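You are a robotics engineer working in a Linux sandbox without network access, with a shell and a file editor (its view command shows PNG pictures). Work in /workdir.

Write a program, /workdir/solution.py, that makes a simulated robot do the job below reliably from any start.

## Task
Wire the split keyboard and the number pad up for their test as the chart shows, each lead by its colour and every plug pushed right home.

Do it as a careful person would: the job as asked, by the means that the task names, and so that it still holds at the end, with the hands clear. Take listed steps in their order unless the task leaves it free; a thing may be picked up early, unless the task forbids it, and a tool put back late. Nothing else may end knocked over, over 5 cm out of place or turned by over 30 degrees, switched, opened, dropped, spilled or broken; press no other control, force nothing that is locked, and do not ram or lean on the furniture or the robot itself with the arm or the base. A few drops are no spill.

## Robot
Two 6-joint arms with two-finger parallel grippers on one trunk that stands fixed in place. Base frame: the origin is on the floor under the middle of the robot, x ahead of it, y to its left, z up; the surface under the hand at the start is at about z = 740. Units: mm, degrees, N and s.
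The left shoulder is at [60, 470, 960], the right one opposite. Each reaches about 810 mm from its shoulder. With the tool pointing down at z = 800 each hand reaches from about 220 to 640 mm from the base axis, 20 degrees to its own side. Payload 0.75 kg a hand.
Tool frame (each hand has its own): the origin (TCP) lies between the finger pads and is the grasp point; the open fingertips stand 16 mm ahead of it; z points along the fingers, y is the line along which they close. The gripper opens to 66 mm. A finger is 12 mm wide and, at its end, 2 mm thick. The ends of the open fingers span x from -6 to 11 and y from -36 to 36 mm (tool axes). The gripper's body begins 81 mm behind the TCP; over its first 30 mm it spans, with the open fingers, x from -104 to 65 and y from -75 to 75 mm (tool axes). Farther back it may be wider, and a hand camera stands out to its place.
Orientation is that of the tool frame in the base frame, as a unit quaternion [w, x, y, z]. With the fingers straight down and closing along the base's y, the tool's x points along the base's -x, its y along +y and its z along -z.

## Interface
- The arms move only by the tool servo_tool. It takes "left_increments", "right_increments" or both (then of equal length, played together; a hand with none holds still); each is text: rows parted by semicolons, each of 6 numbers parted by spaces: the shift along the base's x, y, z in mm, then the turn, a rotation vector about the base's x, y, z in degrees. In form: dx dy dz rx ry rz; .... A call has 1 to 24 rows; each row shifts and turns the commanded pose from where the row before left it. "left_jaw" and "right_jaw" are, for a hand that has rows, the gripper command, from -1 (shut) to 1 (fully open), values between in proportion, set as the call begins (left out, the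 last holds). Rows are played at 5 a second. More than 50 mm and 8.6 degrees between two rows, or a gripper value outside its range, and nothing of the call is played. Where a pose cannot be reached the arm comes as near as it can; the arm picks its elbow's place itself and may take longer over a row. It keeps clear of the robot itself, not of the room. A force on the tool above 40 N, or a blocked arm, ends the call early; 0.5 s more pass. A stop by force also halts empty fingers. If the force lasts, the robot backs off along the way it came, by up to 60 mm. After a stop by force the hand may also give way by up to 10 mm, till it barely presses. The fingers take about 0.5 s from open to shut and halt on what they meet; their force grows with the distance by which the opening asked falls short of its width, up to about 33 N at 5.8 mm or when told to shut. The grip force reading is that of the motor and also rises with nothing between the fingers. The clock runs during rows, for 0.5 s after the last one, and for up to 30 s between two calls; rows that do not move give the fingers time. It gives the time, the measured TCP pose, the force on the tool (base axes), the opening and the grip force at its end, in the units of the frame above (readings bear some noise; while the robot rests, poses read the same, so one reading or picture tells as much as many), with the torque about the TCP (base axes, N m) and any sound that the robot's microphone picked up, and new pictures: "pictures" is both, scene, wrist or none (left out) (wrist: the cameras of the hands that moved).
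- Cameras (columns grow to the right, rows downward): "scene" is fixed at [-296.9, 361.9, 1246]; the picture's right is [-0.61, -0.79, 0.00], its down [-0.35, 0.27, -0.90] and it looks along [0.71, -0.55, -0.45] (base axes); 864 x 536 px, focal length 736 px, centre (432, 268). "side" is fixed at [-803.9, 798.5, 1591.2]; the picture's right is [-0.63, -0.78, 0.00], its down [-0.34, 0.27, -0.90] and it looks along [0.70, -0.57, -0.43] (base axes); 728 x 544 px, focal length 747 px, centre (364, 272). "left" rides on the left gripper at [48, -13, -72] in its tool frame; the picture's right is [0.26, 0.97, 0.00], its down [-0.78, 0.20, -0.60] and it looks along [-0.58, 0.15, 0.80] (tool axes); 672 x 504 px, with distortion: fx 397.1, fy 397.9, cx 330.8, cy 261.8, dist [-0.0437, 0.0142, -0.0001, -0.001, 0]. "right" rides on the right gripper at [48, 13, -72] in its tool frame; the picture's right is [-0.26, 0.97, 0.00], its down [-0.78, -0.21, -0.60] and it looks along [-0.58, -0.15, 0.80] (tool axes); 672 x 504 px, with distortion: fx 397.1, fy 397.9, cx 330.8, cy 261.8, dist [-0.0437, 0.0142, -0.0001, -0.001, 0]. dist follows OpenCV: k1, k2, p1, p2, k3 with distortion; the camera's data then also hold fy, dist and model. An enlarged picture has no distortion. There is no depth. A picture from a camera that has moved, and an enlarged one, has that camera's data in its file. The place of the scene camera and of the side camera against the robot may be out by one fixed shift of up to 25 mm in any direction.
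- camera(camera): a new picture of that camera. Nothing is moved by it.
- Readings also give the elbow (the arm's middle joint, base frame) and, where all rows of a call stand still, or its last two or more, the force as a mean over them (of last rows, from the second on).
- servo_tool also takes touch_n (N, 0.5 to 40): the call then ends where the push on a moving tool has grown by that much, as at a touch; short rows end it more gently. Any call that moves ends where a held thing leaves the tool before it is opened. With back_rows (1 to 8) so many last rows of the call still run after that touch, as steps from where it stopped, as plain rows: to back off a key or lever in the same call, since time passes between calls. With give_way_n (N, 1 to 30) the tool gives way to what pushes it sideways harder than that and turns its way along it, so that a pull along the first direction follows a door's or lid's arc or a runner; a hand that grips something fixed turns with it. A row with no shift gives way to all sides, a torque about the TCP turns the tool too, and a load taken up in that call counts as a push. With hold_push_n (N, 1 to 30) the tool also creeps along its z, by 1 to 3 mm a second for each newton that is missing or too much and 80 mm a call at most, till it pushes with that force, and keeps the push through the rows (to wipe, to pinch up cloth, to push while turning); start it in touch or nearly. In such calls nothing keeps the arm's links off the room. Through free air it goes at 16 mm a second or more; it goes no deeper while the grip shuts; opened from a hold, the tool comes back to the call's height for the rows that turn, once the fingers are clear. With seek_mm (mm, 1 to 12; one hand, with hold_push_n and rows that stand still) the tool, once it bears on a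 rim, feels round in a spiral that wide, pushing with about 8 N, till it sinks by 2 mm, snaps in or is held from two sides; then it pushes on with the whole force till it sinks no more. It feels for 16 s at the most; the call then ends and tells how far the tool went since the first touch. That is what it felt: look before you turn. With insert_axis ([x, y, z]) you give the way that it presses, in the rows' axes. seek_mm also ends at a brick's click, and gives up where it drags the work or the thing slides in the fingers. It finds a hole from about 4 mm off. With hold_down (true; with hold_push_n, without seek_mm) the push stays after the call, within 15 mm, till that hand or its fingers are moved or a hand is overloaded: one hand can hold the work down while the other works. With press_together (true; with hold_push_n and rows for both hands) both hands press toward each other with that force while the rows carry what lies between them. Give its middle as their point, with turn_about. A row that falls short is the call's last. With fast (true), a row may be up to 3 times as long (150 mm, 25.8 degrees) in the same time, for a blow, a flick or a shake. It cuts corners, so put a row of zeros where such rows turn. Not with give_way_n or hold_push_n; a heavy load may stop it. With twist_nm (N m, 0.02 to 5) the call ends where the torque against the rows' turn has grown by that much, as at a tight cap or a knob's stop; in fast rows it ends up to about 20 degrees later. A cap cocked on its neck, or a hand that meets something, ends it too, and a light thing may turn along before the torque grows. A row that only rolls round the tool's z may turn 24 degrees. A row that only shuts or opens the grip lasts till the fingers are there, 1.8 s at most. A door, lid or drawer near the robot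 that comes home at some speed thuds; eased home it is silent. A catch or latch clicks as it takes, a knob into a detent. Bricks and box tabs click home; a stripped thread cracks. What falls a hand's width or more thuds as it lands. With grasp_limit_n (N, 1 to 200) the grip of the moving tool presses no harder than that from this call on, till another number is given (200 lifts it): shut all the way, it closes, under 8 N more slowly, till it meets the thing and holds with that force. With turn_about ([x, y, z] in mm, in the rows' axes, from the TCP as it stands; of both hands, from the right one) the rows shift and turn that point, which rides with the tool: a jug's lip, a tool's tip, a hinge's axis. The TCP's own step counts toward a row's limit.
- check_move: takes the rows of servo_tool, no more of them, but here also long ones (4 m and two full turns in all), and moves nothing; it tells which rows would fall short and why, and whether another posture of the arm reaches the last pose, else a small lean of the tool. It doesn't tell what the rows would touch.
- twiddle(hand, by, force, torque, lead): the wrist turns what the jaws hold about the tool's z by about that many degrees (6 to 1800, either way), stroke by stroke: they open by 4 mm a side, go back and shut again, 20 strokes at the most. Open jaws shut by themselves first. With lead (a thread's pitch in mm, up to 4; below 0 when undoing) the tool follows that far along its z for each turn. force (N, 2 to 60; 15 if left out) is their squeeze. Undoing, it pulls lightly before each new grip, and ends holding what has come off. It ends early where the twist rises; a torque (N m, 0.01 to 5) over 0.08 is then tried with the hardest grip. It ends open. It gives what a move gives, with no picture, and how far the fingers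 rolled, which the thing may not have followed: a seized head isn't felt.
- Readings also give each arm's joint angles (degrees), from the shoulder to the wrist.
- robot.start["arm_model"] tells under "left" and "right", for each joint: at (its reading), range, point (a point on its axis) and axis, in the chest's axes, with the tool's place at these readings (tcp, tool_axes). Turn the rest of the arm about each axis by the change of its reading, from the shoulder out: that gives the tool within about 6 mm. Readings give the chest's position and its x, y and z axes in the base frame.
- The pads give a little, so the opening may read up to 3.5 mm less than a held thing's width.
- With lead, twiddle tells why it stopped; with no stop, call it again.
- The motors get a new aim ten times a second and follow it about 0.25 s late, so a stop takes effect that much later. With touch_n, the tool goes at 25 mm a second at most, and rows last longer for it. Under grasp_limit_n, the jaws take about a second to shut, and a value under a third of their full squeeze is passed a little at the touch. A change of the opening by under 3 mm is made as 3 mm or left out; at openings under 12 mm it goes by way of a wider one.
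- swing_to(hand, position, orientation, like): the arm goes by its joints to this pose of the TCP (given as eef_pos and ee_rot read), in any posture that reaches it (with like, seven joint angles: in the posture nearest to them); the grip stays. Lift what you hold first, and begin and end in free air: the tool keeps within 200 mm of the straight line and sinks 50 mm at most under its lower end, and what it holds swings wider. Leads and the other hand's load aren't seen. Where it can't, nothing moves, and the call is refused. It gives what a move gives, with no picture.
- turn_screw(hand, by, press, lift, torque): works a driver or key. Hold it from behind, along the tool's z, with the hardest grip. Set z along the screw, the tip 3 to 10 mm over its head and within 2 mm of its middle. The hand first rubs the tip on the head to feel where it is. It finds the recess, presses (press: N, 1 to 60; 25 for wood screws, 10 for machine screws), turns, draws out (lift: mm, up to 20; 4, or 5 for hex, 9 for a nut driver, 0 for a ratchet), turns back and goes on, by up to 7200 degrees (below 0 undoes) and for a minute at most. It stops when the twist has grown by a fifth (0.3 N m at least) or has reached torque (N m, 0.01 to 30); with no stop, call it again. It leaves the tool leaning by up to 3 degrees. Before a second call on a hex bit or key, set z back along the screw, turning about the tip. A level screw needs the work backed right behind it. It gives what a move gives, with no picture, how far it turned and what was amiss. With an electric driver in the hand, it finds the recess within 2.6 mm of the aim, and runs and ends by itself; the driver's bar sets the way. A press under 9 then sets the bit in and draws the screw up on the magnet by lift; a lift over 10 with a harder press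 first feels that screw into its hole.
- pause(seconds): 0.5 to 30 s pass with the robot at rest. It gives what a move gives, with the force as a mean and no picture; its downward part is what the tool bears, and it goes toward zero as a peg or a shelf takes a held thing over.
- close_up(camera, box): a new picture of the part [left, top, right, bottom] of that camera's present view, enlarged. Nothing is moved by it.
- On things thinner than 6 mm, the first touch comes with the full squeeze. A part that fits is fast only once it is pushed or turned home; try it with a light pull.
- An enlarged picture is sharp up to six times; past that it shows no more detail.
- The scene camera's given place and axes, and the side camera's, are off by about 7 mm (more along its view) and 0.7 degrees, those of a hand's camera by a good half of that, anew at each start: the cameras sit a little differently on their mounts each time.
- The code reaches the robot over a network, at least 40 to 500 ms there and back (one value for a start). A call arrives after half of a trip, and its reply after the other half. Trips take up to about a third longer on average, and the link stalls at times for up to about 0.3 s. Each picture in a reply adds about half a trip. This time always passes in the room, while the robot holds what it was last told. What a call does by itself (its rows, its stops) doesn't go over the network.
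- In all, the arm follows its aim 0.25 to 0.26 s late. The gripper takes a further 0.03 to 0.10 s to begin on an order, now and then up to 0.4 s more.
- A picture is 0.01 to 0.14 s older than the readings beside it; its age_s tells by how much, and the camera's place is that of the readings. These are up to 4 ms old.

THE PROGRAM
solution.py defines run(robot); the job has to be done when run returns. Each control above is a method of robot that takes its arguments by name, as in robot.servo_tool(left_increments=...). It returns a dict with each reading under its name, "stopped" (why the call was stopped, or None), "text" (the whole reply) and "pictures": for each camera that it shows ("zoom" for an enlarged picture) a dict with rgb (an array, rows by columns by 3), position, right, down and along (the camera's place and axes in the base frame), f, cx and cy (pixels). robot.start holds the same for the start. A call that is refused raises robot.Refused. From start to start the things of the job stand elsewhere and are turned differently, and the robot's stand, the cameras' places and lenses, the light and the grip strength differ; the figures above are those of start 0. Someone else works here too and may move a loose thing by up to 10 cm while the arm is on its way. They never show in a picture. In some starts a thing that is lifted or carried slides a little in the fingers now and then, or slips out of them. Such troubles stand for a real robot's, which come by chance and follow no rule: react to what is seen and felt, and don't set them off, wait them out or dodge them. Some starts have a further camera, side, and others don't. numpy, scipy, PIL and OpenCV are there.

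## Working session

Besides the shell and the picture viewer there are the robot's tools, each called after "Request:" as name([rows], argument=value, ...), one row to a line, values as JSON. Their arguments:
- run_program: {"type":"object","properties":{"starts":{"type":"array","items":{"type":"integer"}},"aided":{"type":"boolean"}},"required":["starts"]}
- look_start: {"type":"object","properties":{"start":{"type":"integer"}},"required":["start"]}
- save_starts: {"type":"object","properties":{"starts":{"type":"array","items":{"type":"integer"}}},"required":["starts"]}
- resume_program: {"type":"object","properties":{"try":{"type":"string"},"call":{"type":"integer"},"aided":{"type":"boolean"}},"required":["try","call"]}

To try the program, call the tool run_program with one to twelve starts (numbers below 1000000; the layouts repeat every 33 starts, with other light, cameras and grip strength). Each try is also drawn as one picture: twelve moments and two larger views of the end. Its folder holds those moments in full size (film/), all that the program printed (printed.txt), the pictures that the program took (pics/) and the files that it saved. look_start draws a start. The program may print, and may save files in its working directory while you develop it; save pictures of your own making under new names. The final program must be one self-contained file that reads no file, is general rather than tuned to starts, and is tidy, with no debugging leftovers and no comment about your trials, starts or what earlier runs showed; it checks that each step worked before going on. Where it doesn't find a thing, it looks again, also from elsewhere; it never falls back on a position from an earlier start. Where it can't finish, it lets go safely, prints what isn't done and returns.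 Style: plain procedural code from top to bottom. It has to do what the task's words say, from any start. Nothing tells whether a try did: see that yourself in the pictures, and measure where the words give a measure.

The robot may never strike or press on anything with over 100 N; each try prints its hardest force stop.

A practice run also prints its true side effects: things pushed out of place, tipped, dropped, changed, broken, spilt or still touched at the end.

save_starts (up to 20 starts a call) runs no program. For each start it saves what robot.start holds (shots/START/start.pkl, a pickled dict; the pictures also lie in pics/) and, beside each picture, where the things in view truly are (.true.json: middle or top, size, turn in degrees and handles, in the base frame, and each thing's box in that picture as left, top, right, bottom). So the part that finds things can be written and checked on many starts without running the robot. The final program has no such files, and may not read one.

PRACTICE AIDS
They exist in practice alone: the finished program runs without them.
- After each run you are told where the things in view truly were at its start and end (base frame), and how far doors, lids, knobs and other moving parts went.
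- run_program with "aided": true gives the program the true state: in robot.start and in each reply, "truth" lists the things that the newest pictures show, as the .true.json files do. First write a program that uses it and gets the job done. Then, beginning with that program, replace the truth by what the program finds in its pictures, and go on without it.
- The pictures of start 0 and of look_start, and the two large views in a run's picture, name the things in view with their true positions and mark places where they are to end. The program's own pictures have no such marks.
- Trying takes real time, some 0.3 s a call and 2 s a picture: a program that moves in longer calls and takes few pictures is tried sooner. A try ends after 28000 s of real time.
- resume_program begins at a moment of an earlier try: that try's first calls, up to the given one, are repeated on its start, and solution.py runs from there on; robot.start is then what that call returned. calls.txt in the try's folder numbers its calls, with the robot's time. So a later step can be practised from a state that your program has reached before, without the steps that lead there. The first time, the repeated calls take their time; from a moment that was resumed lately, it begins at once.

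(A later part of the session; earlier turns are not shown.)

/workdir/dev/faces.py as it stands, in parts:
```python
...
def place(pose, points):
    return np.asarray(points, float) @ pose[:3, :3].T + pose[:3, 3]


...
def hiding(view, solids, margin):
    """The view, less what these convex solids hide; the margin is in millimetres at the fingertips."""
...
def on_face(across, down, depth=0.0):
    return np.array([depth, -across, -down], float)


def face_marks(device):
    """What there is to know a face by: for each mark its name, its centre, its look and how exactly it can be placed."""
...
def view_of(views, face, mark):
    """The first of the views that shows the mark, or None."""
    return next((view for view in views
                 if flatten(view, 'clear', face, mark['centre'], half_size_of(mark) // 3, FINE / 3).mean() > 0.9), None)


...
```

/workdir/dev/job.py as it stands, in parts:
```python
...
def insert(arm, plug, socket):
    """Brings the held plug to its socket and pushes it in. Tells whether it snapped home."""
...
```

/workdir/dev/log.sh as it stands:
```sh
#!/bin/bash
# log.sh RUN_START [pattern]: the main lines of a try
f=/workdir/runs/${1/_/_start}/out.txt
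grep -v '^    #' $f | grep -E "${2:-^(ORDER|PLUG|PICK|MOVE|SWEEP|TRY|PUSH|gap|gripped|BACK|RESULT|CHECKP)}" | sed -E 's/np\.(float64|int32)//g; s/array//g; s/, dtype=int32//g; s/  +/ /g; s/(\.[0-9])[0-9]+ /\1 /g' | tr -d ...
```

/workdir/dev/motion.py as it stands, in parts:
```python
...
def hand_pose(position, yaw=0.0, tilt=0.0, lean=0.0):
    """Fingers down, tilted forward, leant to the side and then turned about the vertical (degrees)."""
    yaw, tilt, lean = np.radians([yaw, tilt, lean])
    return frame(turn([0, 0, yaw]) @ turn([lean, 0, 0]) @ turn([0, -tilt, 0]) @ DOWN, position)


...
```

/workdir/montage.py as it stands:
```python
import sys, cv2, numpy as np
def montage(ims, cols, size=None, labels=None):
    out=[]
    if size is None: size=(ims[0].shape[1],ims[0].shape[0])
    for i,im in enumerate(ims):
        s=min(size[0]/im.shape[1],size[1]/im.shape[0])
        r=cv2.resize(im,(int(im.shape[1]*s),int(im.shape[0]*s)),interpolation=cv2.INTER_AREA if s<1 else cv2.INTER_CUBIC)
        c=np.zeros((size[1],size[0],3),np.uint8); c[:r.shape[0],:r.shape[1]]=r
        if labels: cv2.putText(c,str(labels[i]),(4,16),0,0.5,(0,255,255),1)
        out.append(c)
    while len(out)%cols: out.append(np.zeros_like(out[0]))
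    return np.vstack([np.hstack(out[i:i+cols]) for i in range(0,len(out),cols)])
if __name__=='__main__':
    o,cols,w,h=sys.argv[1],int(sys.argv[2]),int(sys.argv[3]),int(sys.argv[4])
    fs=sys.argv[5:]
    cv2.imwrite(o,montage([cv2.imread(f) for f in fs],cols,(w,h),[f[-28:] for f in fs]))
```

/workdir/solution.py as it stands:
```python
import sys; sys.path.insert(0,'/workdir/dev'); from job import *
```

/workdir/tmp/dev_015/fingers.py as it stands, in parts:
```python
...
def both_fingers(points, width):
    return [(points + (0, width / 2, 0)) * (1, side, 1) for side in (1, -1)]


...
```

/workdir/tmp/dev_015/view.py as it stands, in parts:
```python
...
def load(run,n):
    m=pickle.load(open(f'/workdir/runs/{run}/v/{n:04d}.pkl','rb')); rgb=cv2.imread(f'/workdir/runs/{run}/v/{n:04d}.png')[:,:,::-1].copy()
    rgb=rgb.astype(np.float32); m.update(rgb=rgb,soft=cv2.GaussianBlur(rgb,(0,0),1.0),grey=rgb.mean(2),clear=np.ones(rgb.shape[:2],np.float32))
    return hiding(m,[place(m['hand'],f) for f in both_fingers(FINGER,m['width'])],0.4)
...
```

```bash
cd /workdir; for s in 0 4 19 30; do echo == $s; dev/log.sh 018_$s '^(TRY|PUSH|gap|RESULT|CHECKP|pushed|socket (right|left|number)|again (right|left|number)|face)' 130 | grep -v "tester\|microphone\|supply" | head -70; done | cut -c1-130 | head -230
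```

```text
== 0
pushed right half 0.9 [ 0.9 -3.9 -4.62]
socket right half LINK left 20 [457.1 165.1 781.5 1.8 -3.0 -1.08] 7 [([ 0.02, -0.01])]
pushed left half -1.9 [-1.9 -1.5 -4.27]
socket left half LINK left 20 [473.8 23.1 780.7 0.9 -2.1 -1.27] 8 [([0.02, 0. ])]
socket left half USB left 20 [477.9 23.6 779.1 -1.3 -2.3 -1.27] 10 [([0., 0.])]
pushed number pad 0.4 [ 0.4 1.9 -6. ]
socket number pad USB right 20 [ 471.0 -107.8 781.4 -2.1 1.9 -7.15] 7 [([ 0.05, -0.04])]
face [ 470.2 -549.4 780.7 0.9 0.1 -3.97] 1 1 w 0.00
face [ 470. -548.6 780.4 0.9 0.1 -3.98] 2 2 wc 0.00
gap [ 1.8 0.0 -0.6 -0.3 -2.1 0.18] 0.66
face [ 474.7 -280.0 782.6 1.5 -0.2 -3.81] 9 9 wwwwwwwww 0.12
face [ 474.5 -279.5 782.6 1.6 -0.1 -3.82] 10 9 wwwwwwwww 0.04
gap [ 1.6 0.0 -0.3 -0.1 -1.3 0.38] 0.74
CHECKPOINT 184 red right half
again right half LINK [-0.0 -0.3 -0.7 0.1 -0.5 -0.42] 6 6
face [457.3 162.9 780.5 2.0 -3.5 -1.51] 1 1 w 0.00
face [455.5 163.1 780.5 1.8 -3.5 -1.41] 2 2 wm 0.08
TRY small jack right half 0 home True [13.7 0.2 0.93]
again right half LINK [ 1.1 2.1 0.9 -0.0 0.7 0.48] 5 6
gap [ 0.4 -0.0 0.2 0.0 -0.6 -0.03] 0.82
RESULT red right half True
CHECKPOINT 241 red left half
again left half LINK [-0.1 -0.3 0.0 0.1 0.0 0.14] 5 5
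face [473.7 20.9 779.6 1.0 -2.1 -1.17] 1 1 s 0.00
face [473.4 21.5 779.4 1.0 -2.1 -1.28] 2 2 ms 0.00
TRY small jack left half 0 home True [12.9 1.0 0.02]
again left half LINK [ 0.8 2.3 1.4 -0.1 -0.0 -0.35] 4 5
gap [ 0.0 -0.0 0.4 0.0 -1.1 0.06] 0.82
RESULT red left half True
face [ 468.3 -279.7 780.1 1.7 -0.4 -3.71] 5 5 wwwcc 0.01
face [ 468.1 -279.3 780.0 1.6 -0.4 -3.72] 5 5 wwwcc 0.02
gap [ 1.0 -0.2 -0.4 -1.3 -0.8 -0.1 ] 0.80
CHECKPOINT 346 blue left half
again left half USB [-0.5 -0.1 -0.0 0.0 0.1 -0.48] 7 9
face [475.7 23.3 778.7 -1.2 -2.1 -1.76] 2 2 wm 0.01
face [475.2 23.4 778.3 -1.2 -2.1 -1.77] 2 2 wm 0.01
TRY narrow usb left half 0 home False [ 1.8 -0.0 -1.45]
face [474.3 24.1 777.1 -1.1 -2.1 -1.81] 0 0 0.01
pushed left half -1.7 [-1.7 -1.9 -3.47]
again left half USB [ 3.9 0.1 1.7 -0.0 -0.0 0.13] 8 9
face [476.0 23.4 778.6 -1.2 -2.2 -1.68] 2 2 wm 0.01
face [475.4 23.5 778.4 -1.2 -2.2 -1.7 ] 2 2 wm 0.01
TRY narrow usb left half 0 home True [ 4.8 -0.3 1.74]
again left half USB [2.3 0.8 0.7 0.0 0.0 0.26] 7 8
gap [-0.8 0.1 1.2 -0.3 -1.1 0.2 ] 0.83
RESULT blue left half True
face [ 470.7 -449.5 780.4 1.5 -0.0 -3.8 ] 4 4 wwwc 0.04
face [ 470.4 -449.3 780.4 1.5 -0.0 -3.81] 2 2 ww 0.02
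gap [-0.2 -0.1 0.7 0.1 0.1 0.5 ] 0.71
face [ 471.1 -280.8 781.1 1.8 -0.5 -3.71] 4 3 wwc 0.07
face [ 471.3 -280.6 780.9 1.7 -0.5 -3.66] 4 3 wwc 0.11
gap [-0.5 0.1 1.1 0.2 0.4 -0.12] 0.74
face [ 464.5 -279.3 778.8 1.7 -1.0 -3.97] 8 6 wwwwww 0.15
face [ 464.7 -278.8 778.5 1.7 -1.1 -3.99] 10 7 wwwwwww 0.12
gap [ 1.4 -0.4 -0.8 -1.1 -0.3 -0.32] 0.78
CHECKPOINT 731 yellow number pad
again number pad USB [-1.1 -0.3 1.0 0.5 0.3 0.12] 6 6
face [ 469.9 -108.0 782.5 -1.5 2.1 -7.05] 1 0 0.50
pushed number pad -2.3 [-2.3 1.8 -5.15]
again number pad USB [-0.1 0.1 0.3 -1.1 -0.1 -0.03] 6 6
face [ 468.5 -104.7 774.8 -2.6 2.2 -7.01] 1 1 s 0.00
face [ 468.1 -107.6 777.4 -2.7 1.9 -7.35] 2 1 s 0.01
TRY narrow usb number pad 0 home False [ 3.4 1.3 -0.56]
face [ 467.4 -105.9 773.0 -2.5 2.4 -7.19] 1 1 s 0.01
TRY narrow usb number pad 1 home False [ 4.0 0.7 -0.29]
face [ 467.8 -105.9 775.0 -2.6 2.2 -7.18] 1 1 s 0.00
TRY narrow usb number pad 2 home False [ 3.8 1.2 -0.5 ]
pushed number pad -2.3 [-2.3 5.9 -4.77]
again number pad USB [ 3. 0.5 8.0 1.3 -0.2 -0.98] 6 6
face [ 471.2 -105.4 782.9 -1.3 1.8 -8.18] 1 0 0.47
== 4
pushed right half 7.8 [ 7.8 -3.1 -4.89]
socket right half LINK left 20 [518.7 163.2 772.5 -4.6 0.1 -0.41] 7 [([-0. , 0.01])]
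pushed left half 5.5 [ 5.5 -3.6 -1.03]
socket left half LINK left 20 [515.4 12.4 778.5 -3.4 0.8 0.36] 8 [([0.02, 0.01])]
socket left half USB right 20 [520.4 20.0 781. -0.3 -0.0 1.15] 8 [([ 0.02, -0.02])]
pushed number pad -0.7 [-0.7 4.7 -2.78]
socket number pad USB right 20 [ 523.9 -104.2 779.0 -3.4 2.1 -3.72] 7 [([ 0.02, -0.01])]
face [ 521.0 -277.2 778.5 -0.9 -0.0 0.71] 5 5 wwwwc 0.04
face [ 522.7 -277.7 777.8 -0.9 -0.4 0.78] 4 4 wwwm 0.12
face [ 521.2 -277.5 778.6 -0.9 -0.2 0.71] 6 5 wwwww 0.29
gap [-0.1 0.0 0.6 0.0 0.4 -0.21] 0.71
face [ 523.8 -444.9 777.1 -0.9 0.6 0.92] 4 3 wwm 0.10
face [ 523.5 -445.0 777.3 -0.9 0.4 0.8 ] 4 4 wwwm 0.14
gap [-0.3 -0.0 0.4 -0.0 0.0 -0.11] 0.69
CHECKPOINT 321 blue left half
again left half USB [-0.0 -0.5 0.5 0.0 0.1 -0.02] 5 5
face [519.9 20.4 781.0 -0.8 0.2 1.07] 5 4 mmss 0.24
face [519.6 20.3 780.8 -0.9 0.3 1.02] 3 3 mms 0.03
TRY narrow usb left half 0 home True [ 7.5 0.2 -0.81]
again left half USB [ 1.7 -0.2 0.3 0.5 -0.1 -0.64] 4 5
gap [ 0.7 -0.3 -0.2 -0.3 -0.7 -0.19] 0.87
RESULT blue left half True
face [ 523.1 -277.4 780.7 -0.9 0.6 0.48] 7 5 wwwcc 0.04
face [ 522.7 -277.7 780.5 -0.9 0.5 0.48] 11 7 wwwwwcc 0.07
gap [ 1.2 0.0 -0.6 -0.6 -0.4 -0.16] 0.79
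face [ 520.4 -277.9 777.7 -1. 0.5 0.61] 11 8 wwwwwwww 0.12
face [ 520.3 -277.9 777.7 -0.9 0.6 0.79] 12 9 wwwwwwwwm 0.08
gap [ 1.5 0.0 -0.4 -0.1 -1.1 0.27] 0.77
face [ 520.7 -543.9 778.4 -0.6 0.9 0.91] 2 2 ww 0.01
face [ 521.2 -545.0 778.6 -0.6 1.2 1.21] 4 4 wwmc 0.27
gap [ 1.6 0.2 -0.4 -0.5 -2.4 -3.07] 0.67
CHECKPOINT 651 red right half
again right half LINK [ 3.4 1.4 -0.8 1.1 -0.9 -0.03] 5 6
face [523.0 169.9 774.7 -3.5 -0.7 -0.4 ] 1 1 m 0.00
face [523.0 169.5 774.7 -3.5 -0.7 -0.4 ] 1 1 w 0.00
TRY small jack right half 0 home False [ 6.6 -1.0 1.92]
face [523.0 169.5 774.7 -3.5 -0.7 -0.4 ] 0 0 0.00
again right half LINK [-0. 6.7 2.8 0. 0. 0. ] 0 6
RESULT red right half False
CHECKPOINT 788 red left half
again left half LINK [ 0.5 1.3 -0.7 -0.0 0.0 -0.59] 5 5
face [516.5 18.2 780.9 -3.5 0.9 0.48] 2 2 ms 0.02
face [516.7 17.5 781.0 -3.5 0.9 0.39] 1 1 s 0.00
TRY small jack left half 0 home True [16.6 1.5 0.42]
again left half LINK [-0.4 -3.3 -3.1 0.1 0.0 -0.92] 4 5
gap [ 0.2 -0.1 0.5 -0.0 -0.6 0.44] 0.80
RESULT red left half True
face [ 521.7 -277.5 781.3 -0.9 -0.5 0.2 ] 11 9 wwwwwwwwm 0.63
face [ 521.4 -277.7 781.4 -0.8 -0.7 0.27] 13 9 wwwwwwwwm 0.35
gap [ 1.8 -0.4 -1.1 -0.8 0.3 -0.3 ] 0.77
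CHECKPOINT 885 yellow number pad
again number pad USB [ 0.6 0.3 -0.2 0.2 -0.3 -0.12] 6 6
face [ 524.5 -103.8 778.8 -3.2 1.8 -3.84] 1 0 0.18
pushed number pad -1.6 [-1.6 2.6 -4.26]
again number pad USB [-0.7 -0.1 0.2 -0.2 0.1 0.19] 6 6
face [ 524.1 -103.2 779.4 -3.4 2. -3.65] 2 1 m 0.00
face [ 523.9 -103.6 779.3 -3.4 2. -3.65] 2 1 m 0.00
TRY narrow usb number pad 0 home True [ 5.2 -0.1 0.48]
again number pad USB [ 0. -0.6 -0.0 -0.2 0.0 -0.11] 5 6
gap [-0.3 0.0 0.3 -0.0 -1.9 0.17] 0.84
RESULT yellow number pad True
gap [-2.4 -0.0 0.6 0.0 -0.1 0.05] 0.74
PUSH AGAIN 2.4 False
gap [-0.0 -0.0 0.6 0.0 0.1 -0.02] 0.73
gap [-0.5 0.0 0.4 -0.1 -0.2 -0.38] 0.67
CHECKPOINT 997 blue left half
again left half USB [ 0.3 0.9 0.1 0.0 -0.0 -0.39] 4 5
gap [-1.7 -2.0 0.1 0.1 0.2 -1.45] 0.22
RESULT blue left half True
gap [ 0.8 0.0 -0.4 -0.5 -0.9 0.2 ] 0.81
== 19
pushed right half 3.8 [ 3.8 -1.0 -6.01]
socket right half LINK left 20 [463.1 215.1 769.8 -1.7 0.7 -1.04] 7 [([0. , 0.01])]
pushed left half 4.7 [ 4.7 -2.6 -5.42]
socket left half LINK left 20 [467.4 77.5 775.7 -1.2 1.9 -0.3 ] 8 [([0.02, 0. ])]
socket left half USB left 20 [468.5 77.2 772.1 -2.1 2.5 -0.94] 10 [([0.02, 0. ])]
pushed number pad 3.6 [ 3.6 4.3 -3.69]
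socket number pad USB right 20 [471.4 -47.6 784.4 -0.7 -0.6 -0.28] 7 [([ 0. , -0.02])]
face [ 470.3 -394.0 780.4 -0.9 -0.1 0.5 ] 3 3 wwc 0.02
face [ 470.5 -394.2 780.4 -0.9 -0.1 0.52] 3 2 wc 0.01
gap [-0.1 0.1 0.5 -0.0 -0.2 -0.25] 0.68
face [ 470.7 -226.8 781.2 -0.8 -1.2 0.49] 6 6 wwwwww 0.05
face [ 470.9 -227.3 781.0 -0.8 -1.1 0.53] 5 5 wwwww 0.19
face [ 471. -227.5 780.7 -0.8 -1.2 0.72] 8 7 wwwwwwc 0.21
gap [-0.3 0.1 1.0 -0.0 0.8 -0.33] 0.70
face [ 469.4 -493.2 780.1 -0.7 0.1 0.58] 2 2 wc 0.00
face [ 469.6 -493.6 780.2 -0.7 0.1 0.56] 3 3 wwc 0.01
gap [ 1.8 -0.0 -0.6 0.1 -1.6 -0.02] 0.69
face [ 469.9 -227.1 779.6 -1.3 -1.0 0.86] 11 7 wwwwwww 0.25
face [ 470.2 -227.8 779.5 -1.1 -0.6 0.65] 12 9 wwwwwwwww 0.19
gap [ 1.7 0.0 -0.5 -0.0 -0.9 -0.44] 0.75
CHECKPOINT 322 red right half
again right half LINK [ 1.8 0.2 0.3 1.1 -0.5 0.14] 6 6
face [466.3 218.2 774.4 -0.6 0.1 -0.9 ] 1 1 w 0.00
face [466.2 218.0 774.1 -0.6 0.1 -0.9 ] 1 1 w 0.00
TRY small jack right half 0 home True [25.1 2.2 5.18]
again right half LINK [ 6.9 -0.0 -3.9 -1.1 0.7 0.34] 4 6
gap [-1.9 -0.3 2.7 0.2 -3.1 -0.53] 0.72
RESULT red right half True
CHECKPOINT 390 red left half
again left half LINK [ 0.4 0.2 -0.2 0.0 0.1 0.15] 5 5
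face [468.3 79.6 778.1 -1.1 2.0 -0.12] 1 1 s 0.00
face [468.3 79.3 778.1 -1.1 2.0 -0.16] 1 1 s 0.00
TRY small jack left half 0 home True [17.3 0.1 1.4 ]
again left half LINK [-0.8 -1.3 -2.8 0.0 -0.2 -0.2 ] 4 5
gap [ 0.2 -0.1 0.5 -0.0 -0.8 0.3 ] 0.82
RESULT red left half True
face [ 471.8 -228.3 782.7 -0.9 -1.6 0.19] 8 4 wwww 0.31
face [ 471.8 -228.6 782.9 -1. -1.7 0.21] 9 7 wwwwwww 0.19
gap [ 1.8 -0.5 -1.1 -1.2 0.6 -0.48] 0.76
CHECKPOINT 489 yellow number pad
again number pad USB [ 0.8 -0.2 -0.5 -0.1 -0.3 0.09] 6 6
face [472.2 -47.8 783.8 -0.9 -0.9 -0.19] 1 0 0.17
pushed number pad -2.6 [-2.6 2.8 -1.67]
again number pad USB [ 0.0 -0.2 0.0 0.0 0.0 -0. ] 6 6
face [471.2 -46.8 781.7 -0.9 -0.8 -0.19] 1 0 0.15
pushed number pad -2.7 [-2.7 4.7 -4.13]
again number pad USB [ 0.4 -1.0 2.4 -0.0 0.0 -0.11] 6 6
face [471.5 -47.8 784.1 -0.9 -0.8 -0.31] 1 0 0.14
pushed number pad -3.2 [-3.2 3.8 -4.91]
again number pad USB [ 0.4 -0.4 -0.7 -0.0 -0.0 0.19] 6 6
RESULT yellow number pad False
face [ 471.2 -228.2 781.7 -0.9 -1.1 0.54] 6 5 wwwwc 0.02
face [ 471.0 -228.2 781.4 -0.9 -1.5 0.29] 9 5 wwwwc 1.01
gap [ 1.1 -0.4 -0.6 -1.2 -1.3 -0.61] 0.68
CHECKPOINT 674 blue left half
again left half USB [ 0.6 0.5 0.4 0.2 -0.1 -0.07] 7 9
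face [471.8 79.4 774.6 -2.1 2.4 -0.92] 2 2 wm 0.03
face [471.9 79.1 775.2 -2.2 2.4 -0.87] 2 2 wm 0.01
TRY narrow usb left half 0 home True [5.7 0.2 1.08]
again left half USB [-3.2 -1.7 -2.9 -0.2 0.3 -0.22] 7 8
gap [-0.7 0.0 0.6 0.8 -3.2 -0.29] 0.82
RESULT blue left half True
gap [-0.3 0.1 0.7 0.1 -0.1 -0.08] 0.71
gap [-0.2 0.1 0.8 0.1 0.7 -0.3 ] 0.74
gap [ 1.7 -0.0 -0.6 0.4 -1.8 0.07] 0.69
gap [ 1.7 0.0 -0.5 -0.2 -0.6 -0.46] 0.74
CHECKPOINT 738 red right half
again right half LINK [ 0.6 -0.0 0.5 -0.6 -0.8 -0.66] 4 6
gap [-1.7 -0.3 2.6 -0.4 -2.7 1.15] 0.73
RESULT red right half True
== 30
pushed right half 2.2 [ 2.2 0.3 -5.81]
socket right half LINK left 20 [406.4 235.6 769.7 -2.3 -2.0 -0.15] 7 [([0. , 0.01])]
pushed left half 19.2 [19.2 -0.7 -3.62]
socket left half LINK left 20 [420.6 81.2 778.1 -1.5 0.5 -0.61] 8 [([0.02, 0. ])]
socket left half USB left 20 [417.5 81.3 775.3 -3.0 1.0 -0.95] 10 [([0.02, 0.01])]
pushed number pad 0.8 [ 0.8 3.3 -2.52]
socket number pad USB right 20 [434.3 -56.0 763.2 -0.5 -1.6 -5.05] 7 [([-0., 0.])]
face [ 419.7 -234.9 779.8 2.7 0.3 -4.04] 6 6 wwwwmc 0.36
face [ 420.9 -233.9 780.1 2.9 0.2 -3.61] 6 5 wwwwm 0.91
gap [-0.7 -0.0 1.1 -0. -0.5 0.11] 0.75
face [ 418.3 -403.2 779.5 2.6 -0.5 -4.1 ] 5 5 wwwwm 0.07
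face [ 419.8 -403.4 779.9 2.5 -0.6 -4.25] 4 4 wwwm 0.17
gap [-0.6 0.0 0.8 0.1 -0.4 -0.04] 0.74
face [ 420.9 -506.2 781.7 1.8 -1.2 -4.25] 3 3 wwm 0.06
face [ 420.5 -504.5 781.8 1.8 -1.1 -4.19] 3 3 wwc 0.02
face [ 420.8 -504.0 781.6 2.0 -1.2 -4.15] 5 5 wwwmc 0.08
```

```bash
cd /workdir; ls runs/018_start0 | head -40; cat start0/pics/000_scene.true.json 2>/dev/null | head -c 1500; ls shots | head -40
```

```text
calls.txt
cp_0105_black_supply.pkl
cp_0145_black_tester.pkl
cp_0184_red_right_half.pkl
cp_0241_red_left_half.pkl
cp_0306_blue_tester.pkl
cp_0346_blue_left_half.pkl
cp_0456_white_microphone.pkl
cp_0522_white_tester.pkl
cp_0661_yellow_tester.pkl
cp_0731_yellow_number_pad.pkl
cp_0892_black_supply.pkl
cp_0895_black_tester.pkl
cp_0898_red_right_half.pkl
cp_0902_red_left_half.pkl
cp_0905_blue_tester.pkl
cp_0909_blue_left_half.pkl
cp_1260_white_microphone.pkl
cp_1264_white_tester.pkl
cp_1267_yellow_tester.pkl
cp_1270_yellow_number_pad.pkl
cp_1415_black_supply.pkl
film
film.png
marks.pkl
out.txt
pics
printed.txt
solution.py
v
0
1
10
11
12
13
14
15
16
17
18
19
2
20
21
22
23
24
25
26
27
28
29
3
30
31
32
4
5
6
7
8
9
```

```bash
cd /workdir; grep -n -A14 "CHECKPOINT 731" runs/018_start0/out.txt | cut -c1-170 | head -20; ls runs/018_start0/v | awk -F. '$2=="png"{print $1}' | tr '\n' ' ' | tr ' ' '\n' | awk '$1>184 && $1<420 || ($1>731 && $1<892)' | tr '\n' ' '
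```

```text
987:CHECKPOINT 731 yellow number pad
988-    #732 r 4 at [ 398.  -117.5  852.1] aim [3.26 6.47 3.65] F [-5. -7.  1.] w 65.90  t944/887
989-again number pad USB [-1.11 -0.39  1.06  0.54  0.3   0.12] 6 6
990-    #735 r 12 at [ 279.7 -467.8 1008.5] aim [ 1.48 -1.01  0.08] F [ 3.  2. -0.] w 65.90  t948/891
991-    #736 l 5 at [273.8 233.3 881.5] aim [ -0.12  -1.61 -11.53] F [-4.  5.  0.] w 65.80  t949/892
992-down on yellow [282.87 227.62 741.36] 130 []
993-    #738 l 5 at [280.  175.1 999.9] aim [-2.44  1.56 -4.37] F [ 1.  0. -4.] w 65.80  t951/893
994-overview -10 460 [[(0.87, np.int32(319), np.int32(67))]]
995-    #740 l 6 at [311.5  71.9 877.9] aim [ -2.26   1.13 -10.3 ] F [-2.  3.  3.] w 65.80  t953/896
996-down on yellow [319.    67.   744.45] 55 [(0.88, array([-5, -3], dtype=int32))]
997-   fit yellow narrow usb [313.79  77.95 740.66  -1.21  -7.51  96.84] 0.93 [0.6]
998-PLUG yellow narrow usb [313.79  77.95 740.66  -1.21  -7.51  96.84] number pad room 150.19
999-    #743 l 9 at [ 283.   328.8 1010.2] aim [ -2.56   5.04 -10.91] F [ 5. -5.  2.] w 65.80  t956/899
1000-PICK right {'behind': 17.0, 'tilt': 20.0, 'lean': 0.0, 'turned': 0.0, 'width': 15.0, 'opening': 28.0, 'aside': 0.0, 'squeeze': 0.0}
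1001-    #744 r 19 at [310.   41.5 768.7] aim [2.69 2.76 1.53] F [0. 0. 3.] w 45.00  t961/903
0187 0188 0190 0191 0193 0209 0210 0212 0219 0222 0223 0225 0226 0240 0241 0243 0244 0247 0248 0251 0269 0270 0273 0280 0283 0284 0286 0287 0305 0306 0309 0310 0312 0313 0315 0322 0325 0326 0328 0329 0345 0346 0349 0350 0352 0353 0355 0361 0364 0365 0367 0368 0392 0393 0404 0410 0411 0413 0414 0416 0733 0734 0737 0739 0741 0742 0745 0752 0755 0756 0767 0773 0774 0776 0777 0779 0786 0789 0790 0792 0793 0815 0816 0828 0829 0850 0856 0857 0859 0860 0862 0869 0872 0873 0885 0891 
```

```bash
cd /workdir; python dev/view.py 018_0:733,734,755,756,286,287 3 520
```

```text
(no output)
```

View /workdir/tmp/m.png

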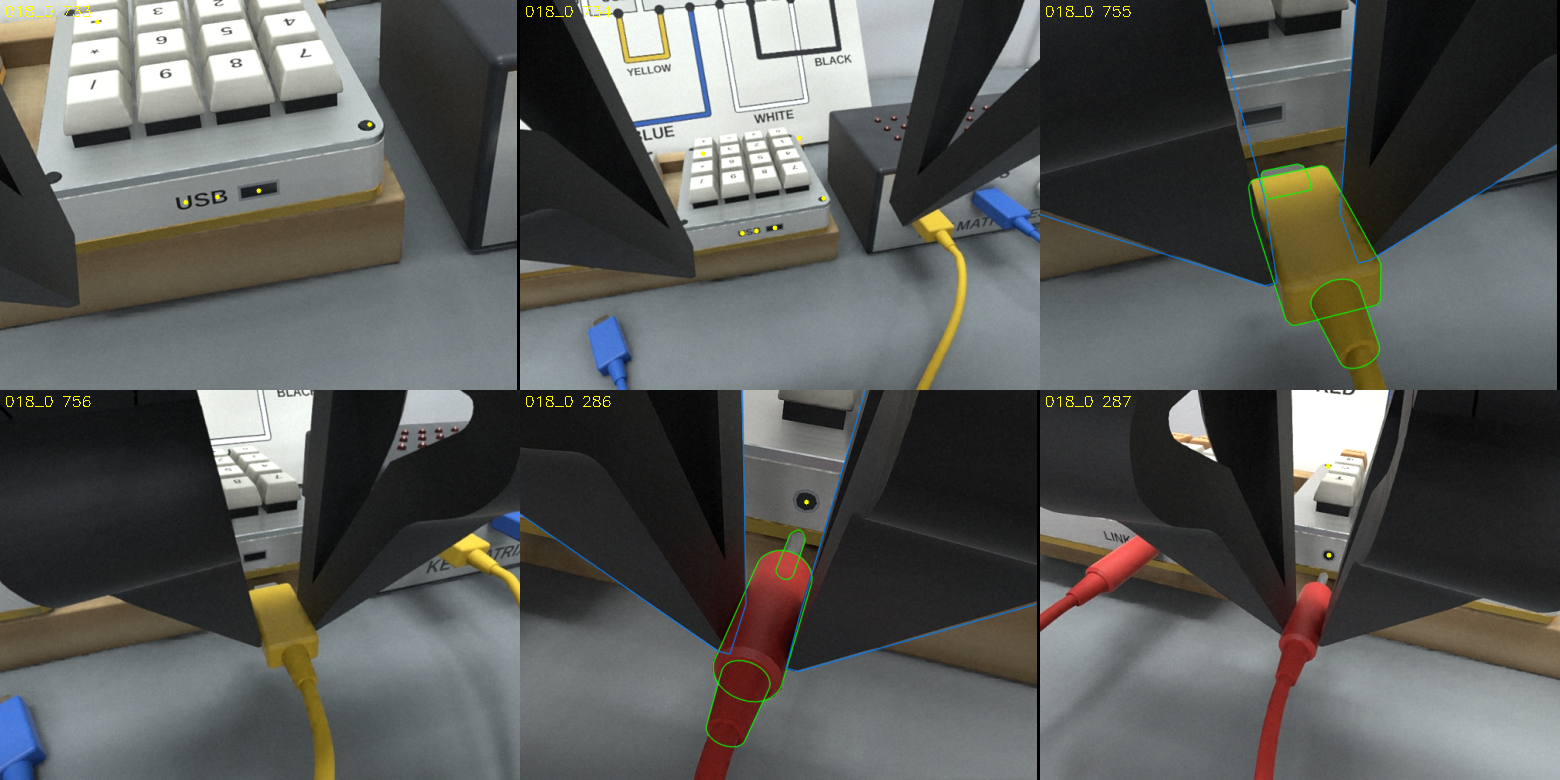

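```bash
cd /workdir; awk '/CHECKPOINT 346/,/CHECKPOINT 456/' runs/018_start0/out.txt | grep -E "^(held|face|ready|feel|push |TRY|gap|again)|snap|blocked|force" | sed -E 's/  +/ /g' | cut -c1-140 | head -70; echo; awk '/CHECKPOINT 651/,/CHECKPOINT 788/' runs/018_start4/out.txt | grep -E "^(held|face|ready|feel|push |TRY|gap|again)|snap|blocked|force" | sed -E 's/  +/ /g' | cut -c1-140 | head -40
```

```text
again left half USB [-0.53 -0.13 -0.04 0.05 0.18 -0.48] 7 9
held [-12.44 0.11 18.12 -1.27 17.26 0.33] 0.88
held [-12.45 0.26 18.24 -1.05 17.06 0.71] 0.95
face [475.72 23.37 778.76 -1.25 -2.17 -1.76] 2 2 wm 0.01
held [-12.49 0.26 18.28 -1.02 16.97 0.69] 0.95
face [475.21 23.47 778.3 -1.24 -2.17 -1.77] 2 2 wm 0.01
ready [-0.13 0.03 -0.29]
feel 0 -1.27 [-1.29 -0.88] [-10.2 14.1 1.9]
feel 1 -1.24 [-1.48 -0.71] [ 7.6 -17.3 -2.3]
feel 2 -1.23 [-0.81 0.12] [ 6.7 -16.7 -2.3]
feel 3 -0.91 [1.15 0.54] [-11.6 10.7 1.8]
feel 4 -0.80 [1.04 0.61] [-14. 14. 2.]
feel 5 -0.39 [0.6 0.9] [-14.5 16.4 3. ]
feel 6 -0.08 [0.24 1.12] [-15.3 15. 4.4]
feel 7 0.85 [-0.2 1.53] [-14.1 10. 3.9]
feel 8 1.03 [-0.34 1.61] [-22.2 19.5 6.9]
feel 9 1.02 [-0.32 1.5 ] [ -1.5 -10.7 6.7]
feel 10 1.02 [-0.35 1.5 ] [-9.3 2.1 9. ]
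feel 11 1.29 [-0.6 -0.6] [-13. 6. 7.9]
feel 12 1.30 [-0.7 -0.6] [-7.7 -0.8 6.8]
feel 13 1.30 [-0.74 -0.5 ] [-16.7 11.3 5.2]
push 4 [ 1.26 -0.41 -1.63] False [-12.7 10.2 4.3]
push 12 [ 1.19 -0.41 -1.48] False [ -4.5 -10.8 -2.8]
push 20 [ 1.78 -0.42 -1.05] False [ -8.5 -17.6 -5.4]
 #389 l 10 at [451.7 -10.9 790.5] aim [0. 0. 0.] F [-4. 7. -2.] w 13.80 stopped in row 5 (left hand): the arm was blocked; the commanded pos
push 28 [ 1.86 -0.07 -1.45] False [-3.9 6.6 -2.1]
TRY narrow usb left half 0 home False [ 1.86 -0.07 -1.45]
held [-12.74 0.24 16.12 0.02 10.19 0.29] 0.94
face [474.39 24.19 777.14 -1.19 -2.18 -1.81] 0 0 0.01
again left half USB [ 3.97 0.12 1.78 -0.04 -0.08 0.13] 8 9
held [-11.71 -0.28 18.71 -0.7 18.61 -1.15] 0.84
held [-11.83 -0.07 18.9 -0.72 18.19 -0.57] 0.94
face [476.07 23.47 778.61 -1.24 -2.26 -1.68] 2 2 wm 0.01
held [-11.8 -0.06 18.85 -0.59 18.24 -0.52] 0.93
face [475.48 23.57 778.47 -1.22 -2.26 -1.7 ] 2 2 wm 0.01
ready [-1. -0.49 -0.29]
feel 0 -2.15 [-1.36 -3.1 ] [-9.9 13.6 2.2]
feel 1 -2.23 [-1.26 -3.21] [ 4.4 -14.4 -3.3]
feel 2 -2.20 [-1.21 -3.04] [ 6.7 -18.2 -4.6]
feel 3 -2.23 [-1.18 -3.1 ] [ 7.7 -18.3 -3.6]
feel 4 -2.14 [ 1.85 -1.74] [-3.4 -4. -3.5]
feel 5 -1.68 [0.69 3.93] [-13.2 11.8 -2.4]
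feel 6 -1.73 [-0.43 2.87] [ 0.7 -12.1 -1.1]
feel 7 -1.73 [-0.43 2.87] [-5.1 -1.1 -2.5]
feel 8 -1.83 [-0.68 2.04] [-5.6 -4.1 5.2]
feel 9 -1.94 [-0.67 1.77] [ 1.5 -12.4 -1.6]
feel 10 -1.81 [-0.81 1.7 ] [-8.1 -1.7 4.5]
feel 11 -0.77 [-0.97 1.14] [-6. -4.6 6.8]
feel 12 -0.44 [-0.95 1.41] [ -0.4 -13.2 -0.4]
feel 13 -0.34 [-1.08 1.48] [-20.4 16.1 4.7]
push 4 [ 0.71 -0.68 1.46] False [-19.8 19.9 7.1]
push 12 [ 1.54 -0.62 1.68] False [ -3.9 -14.5 1.4]
 #449 l 10 at [454.7 -10.7 794.3] aim [66.38 50.55 5.95] F [-19. 1. 3.] w 13.80 heard: snap t563/492
push 20 [ 4.57 -0.15 1.81] True [-18.9 0.6 3.4]
push 20 [ 4.84 -0.33 1.74] True [-33.9 18.4 4.1]
TRY narrow usb left half 0 home True [ 4.84 -0.33 1.74]
again left half USB [2.31 0.8 0.79 0.03 0.06 0.26] 7 8
gap [-0.8 0.1 1.29 -0.32 -1.18 0.2 ] 0.83

again right half LINK [ 3.41 1.44 -0.89 1.13 -0.9 -0.03] 5 6
held [-16.41 0.1 19.54 -0.03 24.06 0.4 ] 0.90
held [-16.67 0.23 19.88 -0.51 23.61 0.7 ] 0.91
face [523.01 169.91 774.72 -3.51 -0.74 -0.4 ] 1 1 m 0.00
held [-16.92 0.26 20.13 -0.64 22.81 0.52] 0.89
face [523.09 169.59 774.78 -3.52 -0.74 -0.4 ] 1 1 w 0.00
ready [-2.37 -0.85 -1.42]
feel 0 -4.86 [-0.72 -4.26] [-16.3 10.2 5.5]
feel 1 -5.01 [-0.62 -4.2 ] [ 2.7 -9.1 -6.7]
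feel 2 -5.28 [ 1.38 -2.76] [-0.9 -4.2 -5.9]
feel 3 -5.22 [ 1.64 -2.36] [-0.8 -5.6 -5. ]
feel 4 -5.20 [ 1.57 -2.27] [-3.5 -0.8 -6.8]
feel 5 -3.00 [-0.3 2.46] [-5.4 0.5 -6.7]
feel 6 -0.85 [-0.54 3.68] [-2.4 -4.6 -2.1]
feel 7 2.20 [-0.96 5.5 ] [-12.1 7.3 1.3]
feel 8 4.68 [-1.28 6.14] [-18.6 8.7 6.3]
push 4 [ 5.51 -1.47 2.06] False [-24.1 13. 10.4]
push 12 [ 6.05 -0.86 1.54] False [-14.4 -2.3 10.2]
push 20 [ 6.22 -0.51 1.59] False [-28.1 4.1 8.3]
push 28 [6.85 0.08 1.89] False [-35.5 6.2 7.1]
 #762 l 8 at [491.9 134.3 790.5] aim [0. 0. 0.] F [ 1. -2. 2.] w 9.60 stopped in row 3 (left hand): the arm was blocked; the commanded pose 
push 36 [ 6.65 -1.05 1.92] False [ 0.9 -2.1 2.3]
TRY small jack right half 0 home False [ 6.65 -1.05 1.92]
held [-16.18 0.06 19.52 -0.44 21.15 -0.44] 0.74
face [523.09 169.59 774.78 -3.52 -0.74 -0.4 ] 0 0 0.00
again right half LINK [-0. 6.79 2.87 0. 0. 0. ] 0 6
```

```bash
cd /workdir; cat > dev/d1.py <<'E'
import sys,pickle; sys.path.insert(0,'/workdir/dev')
from job import *
from view import load
for side,run,n in (('left','018_start0',244),('right','018_start0',734)):
    v=load(run,n); print(v['side'], v['rgb'].shape)
    mount=inverse(v['hand'])@v['pose']
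    for dev in ('right half','left half','number pad'):
        marks=face_marks(dev)
        for tilt in (20,30):
          for before in ((-70,0,72),(-55,0,85)):
            row=[]
            for across in (-35,-20,-10,0,10,20,35):
                hand=hand_pose(on_face(across,0)+before,0,tilt)
                w={**v,'pose':hand@mount,'clear':np.ones(v['clear'].shape,np.float32)}
                w=hiding(w,[place(hand,f) for f in both_fingers(FINGER,66)],0.4)
                row.append(''.join((m['name'][0] if m['centre'][0]<50 else 'r') if view_of([w],np.eye(4),m) else '.' for m in marks))
            print(side,dev,tilt,before,*row)
E
python dev/d1.py
```

```text
left (504, 672, 3)
left right half 20 (-70, 0, 72) ..sr.. w.sr.r wmsr.r wmsr.r wmsrsr wm.rsr wm.rsr
left right half 20 (-55, 0, 85) wmsrs. wmsr.r wmsr.r wmsr.r wmsrsr wm.rsr wm.rsr
left right half 30 (-70, 0, 72) wmsr.. wmsr.r wmsr.r wmsr.r wmsrsr wm.rsr wm.rsr
left right half 30 (-55, 0, 85) wmsrs. wmsrs. wmsrsr wmsrsr wmsrsr wmsrsr wmsrsr
left left half 20 (-70, 0, 72) w.m.sr.. wwm.sr.r wwmmsr.r wwmmsr.r wwmmsrsr wwmm.rsr ww.m.rsr
left left half 20 (-55, 0, 85) wwmmsrs. wwmmsr.r wwmmsr.r wwmmsr.r wwmmsrsr wwmm.rsr wwmm.rsr
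left left half 30 (-70, 0, 72) wwmmsr.. wwmmsr.r wwmmsr.r wwmmsr.r wwmmsrsr wwmm.rsr wwmm.rsr
left left half 30 (-55, 0, 85) wwmmsrs. wwmmsrs. wwmmsrsr wwmmsrsr wwmmsrsr wwmmsrsr wwmmsrsr
left number pad 20 (-70, 0, 72) wmsr.r wmsr.r wmsr.r wmsrsr wmsrsr wmsrsr wm.rsr
left number pad 20 (-55, 0, 85) wmsr.r wmsr.r wmsr.r wmsrsr wmsrsr wmsrsr wm.rsr
left number pad 30 (-70, 0, 72) wmsr.r wmsr.r wmsr.r wmsrsr wmsrsr wmsrsr wm.rsr
left number pad 30 (-55, 0, 85) wmsrs. wmsrsr wmsrsr wmsrsr wmsrsr wmsrsr wmsrsr
right (504, 672, 3)
right right half 20 (-70, 0, 72) wmsr.r wmsrsr wmsrsr wm.rsr wm.rsr wm..sr wm..sr
right right half 20 (-55, 0, 85) wmsr.r wmsr.r wm.rsr wm.rsr wm.rsr wm..sr wms.sr
right right half 30 (-70, 0, 72) wmsr.r wmsr.r wm.rsr wm.rsr wm.rsr wm..sr wms.sr
right right half 30 (-55, 0, 85) wmsrsr wmsrsr wmsrsr wmsrsr wms.sr wms.sr wms.sr
right left half 20 (-70, 0, 72) wwmmsr.r wwmmsrsr wwmmsrsr wwmm.rsr ww.m.rsr ww.m..sr .w.m..sr
right left half 20 (-55, 0, 85) wwmmsr.r wwmmsr.r wwmm.rsr wwmm.rsr wwmm.rsr wwmm..sr wwmms.sr
right left half 30 (-70, 0, 72) wwmmsr.r wwmmsr.r wwmm.rsr wwmm.rsr wwmm.rsr wwmm..sr wwmms.sr
right left half 30 (-55, 0, 85) wwmmsrsr wwmmsrsr wwmmsrsr wwmmsrsr wwmms.sr wwmms.sr wwmms.sr
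right number pad 20 (-70, 0, 72) wmsr.r wmsrsr wmsrsr wmsrsr wm.rsr wm.rsr .m..sr
right number pad 20 (-55, 0, 85) wmsr.r wmsrsr wmsrsr wmsrsr wm.rsr wm.rsr wm..sr
right number pad 30 (-70, 0, 72) wmsr.r wmsrsr wmsrsr wmsrsr wm.rsr wm.rsr wm..sr
right number pad 30 (-55, 0, 85) wmsrsr wmsrsr wmsrsr wmsrsr wmsrsr wms.sr wms.sr
```

```bash
cd /workdir; grep -l "seek_mm" runs/*/solution.py tmp/*.py dev/*.py runs/*/calls.txt 2>/dev/null | head; ls runs | tr '\n' ' '; grep -h "seek" runs/*/out.txt runs/*/printed.txt 2>/dev/null | head -20 | cut -c1-400; df -h /workdir | tail -1
```

```text
003_start0 004_start0 004_start19 004_start26 005_start0 005_start19 005_start26 006_start1 006_start19 006_start26 007_start0 007_start19 008_start0 009_start0 009_start19 009_start26 010_start19 011_start26 012_start26 013_start0 013_start19 013_start26 014_start19 015_start0 015_start19 015_start2 015_start26 016_start30 017_start34 017_start37 017_start38 017_start42 017_start49 017_start57 017_start63 017_start65 018_start0 018_start19 018_start30 018_start4     #36 r 3 at [ 456.  -299.7  791.8] aim [0. 0. 0.] F [-15.  -5.   5.] w 10.50 {'hold_push_n': 20, 'seek_mm': 4, 'insert_axis': [0.9997521961605522, 0.019870643581096182, 0.010035128092155688]} the right tool went since the first touch: [9.7, 0.9, 1.0] heard: snap stopped in row 3 (right hand): it sank and bears again, or is held from two sides; the commanded pose is now the measured one t47/52
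seek [ 9.97 -0.45 -2.12 -1.41  2.92  0.16]
    #36 r 3 at [ 444.4 -157.2  793.5] aim [-0.28 -3.   -0.63] F [-16.  -3.   1.] w 14.80 {'hold_push_n': 20, 'seek_mm': 4, 'insert_axis': [0.99974715096373, 0.005379995528314272, -0.021833226697398723]} the right tool went since the first touch: [1.2, 1.3, 1.4] t66/82
seek [ 0.18  6.91 -2.79 -0.68  3.83  1.34]
/dev/vda        252G  9.7G   72G  12% /
```

```bash
cd /workdir; for s in 0 4 19 30; do grep -E "^(ready|feel|TRY)" runs/018_start$s/out.txt | sed -E 's/  +/ /g' | awk '/^ready/{r=$0; n=0; f=""} /^feel/{n++; if(n==1) f=$3" "$4" "$5" "$6} /^TRY/{print $2,$3,$4,$5,$6,$7,$8,$9,$10,$11,$12,$13,"|",r,"| n",n,f}' | cut -c1-170; echo; done
```

```text
power supply 0 home True [11.91 1.73 0.07]     | ready [-0.64 0.24 -0.48] | n 4 0.66 [-0.77 -0.36] [-6.7
power tester 0 home True [10.89 1.57 0.9 ]    | ready [-0.77 -0.17 -0.56] | n 5 0.81 [ 1.41 -0.08]
small jack right half 0 home True [13.71 0.21 0.93]   | ready [-1.21 0.14 -0.52] | n 4 -0.20 [-0.12 -0.95] [-7.5
small jack left half 0 home True [12.91 1.07 0.02]   | ready [-0.45 -0.37 -0.65] | n 9 -1.12 [-0.17 -0.68] [-8.5
wide usb tester 0 home True [10.24 0.9 0.08]    | ready [-0.12 0.3 -0.16] | n 6 0.50 [-0.1 -0.46] [-7.1
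narrow usb left half 0 home False [ 1.86 -0.07 -1.45]  | ready [-0.13 0.03 -0.29] | n 14 -1.27 [-1.29 -0.88] [-10.2
narrow usb left half 0 home True [ 4.84 -0.33 1.74]  | ready [-1. -0.49 -0.29] | n 14 -2.15 [-1.36 -3.1 ]
large jack microphone 0 home True [31.5 2.16 -0.24]    | ready [-0.07 -0.49 -0.6 ] | n 8 1.40 [-1.08 0.76] [-6.4
large jack tester 0 home True [30.77 3.06 1.7 ]   | ready [ 0.63 -0.15 0.05] | n 3 0.78 [ 0.09 -0.54]
wide usb tester 0 home True [9.81 1.02 0.5 ]   | ready [ 0.79 -0.3 -0.43] | n 4 -0.01 [1.15 0.11] [-5.8
narrow usb number pad 0 home False [ 3.41 1.39 -0.56]  | ready [1.82 2.73 1.99] | n 12 -0.42 [ 1.45 -0.25]
narrow usb number pad 1 home False [ 4.09 0.7 -0.29]  | ready [-0.19 -0.26 0.49] | n 2 1.91 [0.5 2.01] [-6.
narrow usb number pad 2 home False [ 3.88 1.23 -0.5 ] | ready [-0.23 -0.48 -0.28] | n 2 1.69 [2.04 1.48] [-4.6
narrow usb left half 0 home False [-0.52 -0.36 1.45]   | ready [-1.73 -1.42 0.38] | n 14 -3.30 [-3.43 -2.16] [-10.8
narrow usb left half 1 home False [-0.06 -0.21 1.98]   | ready [-1.35 0.23 0.35] | n 14 -2.38 [-1.14 0.08] [-15.5
narrow usb left half 0 home False [-1.23 -0.33 1.96]   | ready [-1.36 -2.4 -1.01] | n 14 -3.76 [-2.32 -1.85] [-11.5
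narrow usb left half 1 home False [ 1.23 -0.28 0.42]  | ready [-0.77 0.9 -0.46] | n 14 -1.65 [-0.01 0.6 ]
narrow usb left half 2 home False [ 1.63 -0.95 1.68]  | ready [-1.15 -0.29 0.61] | n 14 -2.68 [-3.49 -1.17] [-8.9
narrow usb left half 0 home False [ 1.29 -0.1 -0.1 ] | ready [-0.35 -1.09 -0.45] | n 14 -1.91 [-1.3 -0.16] [-10.7
narrow usb left half 1 home False [ 0.87 0.01 -1.04]  | ready [-0.06 -0.52 0.74] | n 14 -1.67 [-0.71 -0.31] [-12.3
narrow usb left half 2 home False [1.94 0.15 0.08]   | ready [-4.46 4.47 -8.95] | n 14 -1.00 [-0.96 -4.17] [-14.7

large jack tester 0 home False [25.1 -0.4 4.48]    | ready [ 0.75 -0.4 0.36] | n 12 -0.34 [ 0.59 -0.17]
large jack tester 1 home True [30.98 -0.73 1.34]    | ready [1.02 0.26 0.11] | n 2 1.21 [1.15 1.07] [-6.1
large jack microphone 0 home True [28.78 -0.27 2.45]    | ready [-0.29 -0.58 0.34] | n 4 -0.37 [ 0.09 -0.07]
narrow usb left half 0 home True [ 7.53 0.2 -0.81]  | ready [-1.14 0.72 -0.32] | n 14 -0.37 [ 0.7 -0.35]
wide usb tester 0 home True [ 9.51 -0.34 -0.09]   | ready [-1.08 -0.21 0.08] | n 3 0.73 [0.79 0.63] [-8.9
power tester 0 home True [10.36 -0.61 0.13]     | ready [ 0.35 -0.66 -0.37] | n 7 0.54 [-0.33 0.37] [-9.2
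power supply 0 home True [ 9.89 -0.31 0.1 ]   | ready [-0.14 -0.67 -0.49] | n 4 0.13 [-0.49 0.27] [-8.1
small jack right half 0 home False [ 6.65 -1.05 1.92]  | ready [-2.37 -0.85 -1.42] | n 9 -4.86 [-0.72 -4.26] [-16.3
small jack left half 0 home True [16.63 1.56 0.42]   | ready [ 1.11 -0.66 0.21] | n 3 1.37 [-2.94 1.96] [-4.4
wide usb tester 0 home True [ 9.78 -1.07 -0.01]   | ready [ 0.28 0.5 -0.29] | n 3 0.57 [0.52 0.39] [-6.7
narrow usb number pad 0 home True [ 5.29 -0.11 0.48]  | ready [-0.01 1.92 0.44] | n 14 -1.64 [2.49 1.23] [-9.7

large jack microphone 0 home True [31.15 -0.24 -0.36]    | ready [ 0.93 -0.44 0.38] | n 3 -0.17 [ 0.42 -0.78]
large jack tester 0 home False [20.51 0.06 -1.06]    | ready [ 0.61 -0.19 -0.19] | n 2 -0.04 [ 0.48 -1.49]
large jack tester 1 home True [30.8 -0.17 0.18]    | ready [1.13 1.3 1.59] | n 3 0.04 [-0.76 -0.76] [-4.5
power supply 0 home True [10.61 -0.37 -0.13]     | ready [-0.49 0.26 -0.53] | n 3 0.86 [-0.03 0.53] [-8.5
power tester 0 home True [10.52 0.03 0.15]     | ready [-0.33 -1.18 -0.65] | n 6 0.65 [0.62 0.82] [-11.4
small jack right half 0 home True [25.17 2.29 5.18]   | ready [-2.13 -0.98 -1.25] | n 11 -3.92 [-0.95 -3.71] [-13.5
small jack left half 0 home True [17.35 0.17 1.4 ]  | ready [ 1.2 -0.61 0.72] | n 2 2.47 [-1.45 4.75] [
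wide usb tester 0 home True [9.91 0.38 1.12]    | ready [ 0. 0.58 -0.66] | n 5 0.27 [2.5 0.95] [-4.9
wide usb tester 0 home True [ 9.56 -0.07 -0.37]   | ready [ 0.6 0.53 -0.03] | n 6 -0.19 [ 0.77 -0.6
narrow usb left half 0 home True [5.72 0.28 1.08]   | ready [-0.09 -0.31 0.05] | n 14 -0.45 [-1.28 1.21] [-11.4

large jack tester 0 home True [31.78 1.94 2. ]   | ready [0.7 0.24 0.62] | n 3 -0.51 [ 1.08 -1.09]
large jack microphone 0 home True [36.58 3.42 2.52]    | ready [-1.11 0.07 -0.83] | n 3 -1.97 [-1.35 -4.94] [-10.7
power supply 0 home False [9.54 1.85 0.24]     | ready [ 0.01 -0.15 0.18] | n 2 2.00 [-0.62 1.89] [-4.5
power supply 1 home True [12.18 1.13 -0.59]     | ready [ 1.6 -1.05 0.99] | n 2 1.17 [ 0.62 -0.06]
power tester 0 home True [11.4 0.98 0.29]     | ready [-0.89 -0.09 -0.32] | n 3 0.70 [ 1.04 -0.37]
small jack right half 0 home False [21.08 -2.43 12.72]   | ready [-3.02 -1.54 -1.42] | n 14 -4.72 [-1.67 -5.58] [-14.8
small jack right half 0 home False [16.77 -3. 3.84]   | ready [-4.61 -1.22 -1.71] | n 14 -6.71 [-1.11 -7.98] [-16.9
small jack right half 0 home True [17.27 -2.48 5.39]   | ready [-3.34 0.09 -1.25] | n 14 -5.52 [-0.26 -6.76] [-16.2
small jack left half 0 home True [14.72 -1.94 1.04]   | ready [0.31 1.12 0.09] | n 7 -0.33 [-0.88 -1.39] [-5.3
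wide usb tester 0 home True [11.31 0.37 0.35]    | ready [-1.25 0.04 -0. ] | n 3 0.42 [0.23 0.02] [-6.2
narrow usb number pad 0 home False [-8.21 2.51 1.78]   | ready [-9.64 1.35 -2.99] | n 14 -11.98 [ 1.71 -10.62]
narrow usb number pad 0 home False [-30.92 8.41 1.14]   | ready [-29.12 11.7 -7.55] | n 5 -32.08 [ 10.9 -29.03]
narrow usb number pad 1 home False [-24.1 7.76 20.3 ]  | ready [-27.65 12.14 -2.92] | n 2 -30.27 [ 11.04 -35.05]
narrow usb number pad 0 home True [7.13 3.02 0.73]   | ready [-0.08 -0.27 -0.14] | n 14 -1.15 [ 1.75 -1.89]
narrow usb left half 0 home False [ 6.73 -4.41 0.88]  | ready [ 0.6 -0.65 0.12] | n 14 -0.20 [-1.87 0.98] [-4.9
narrow usb left half 0 home False [ 5.51 -2.48 0.2 ] | ready [-1.45 0.37 -0.28] | n 7 -0.41 [-0.84 0.09] [-6.
narrow usb left half 1 home True [ 8.79 -0.8 0.28]  | ready [-0.51 0.36 -1.54] | n 5 0.38 [0.01 1.42] [-6.2
wide usb tester 0 home True [10.55 0.63 -0.02]    | ready [-0.27 0.11 -0.42] | n 4 0.62 [ 1.49 -0.21]
```

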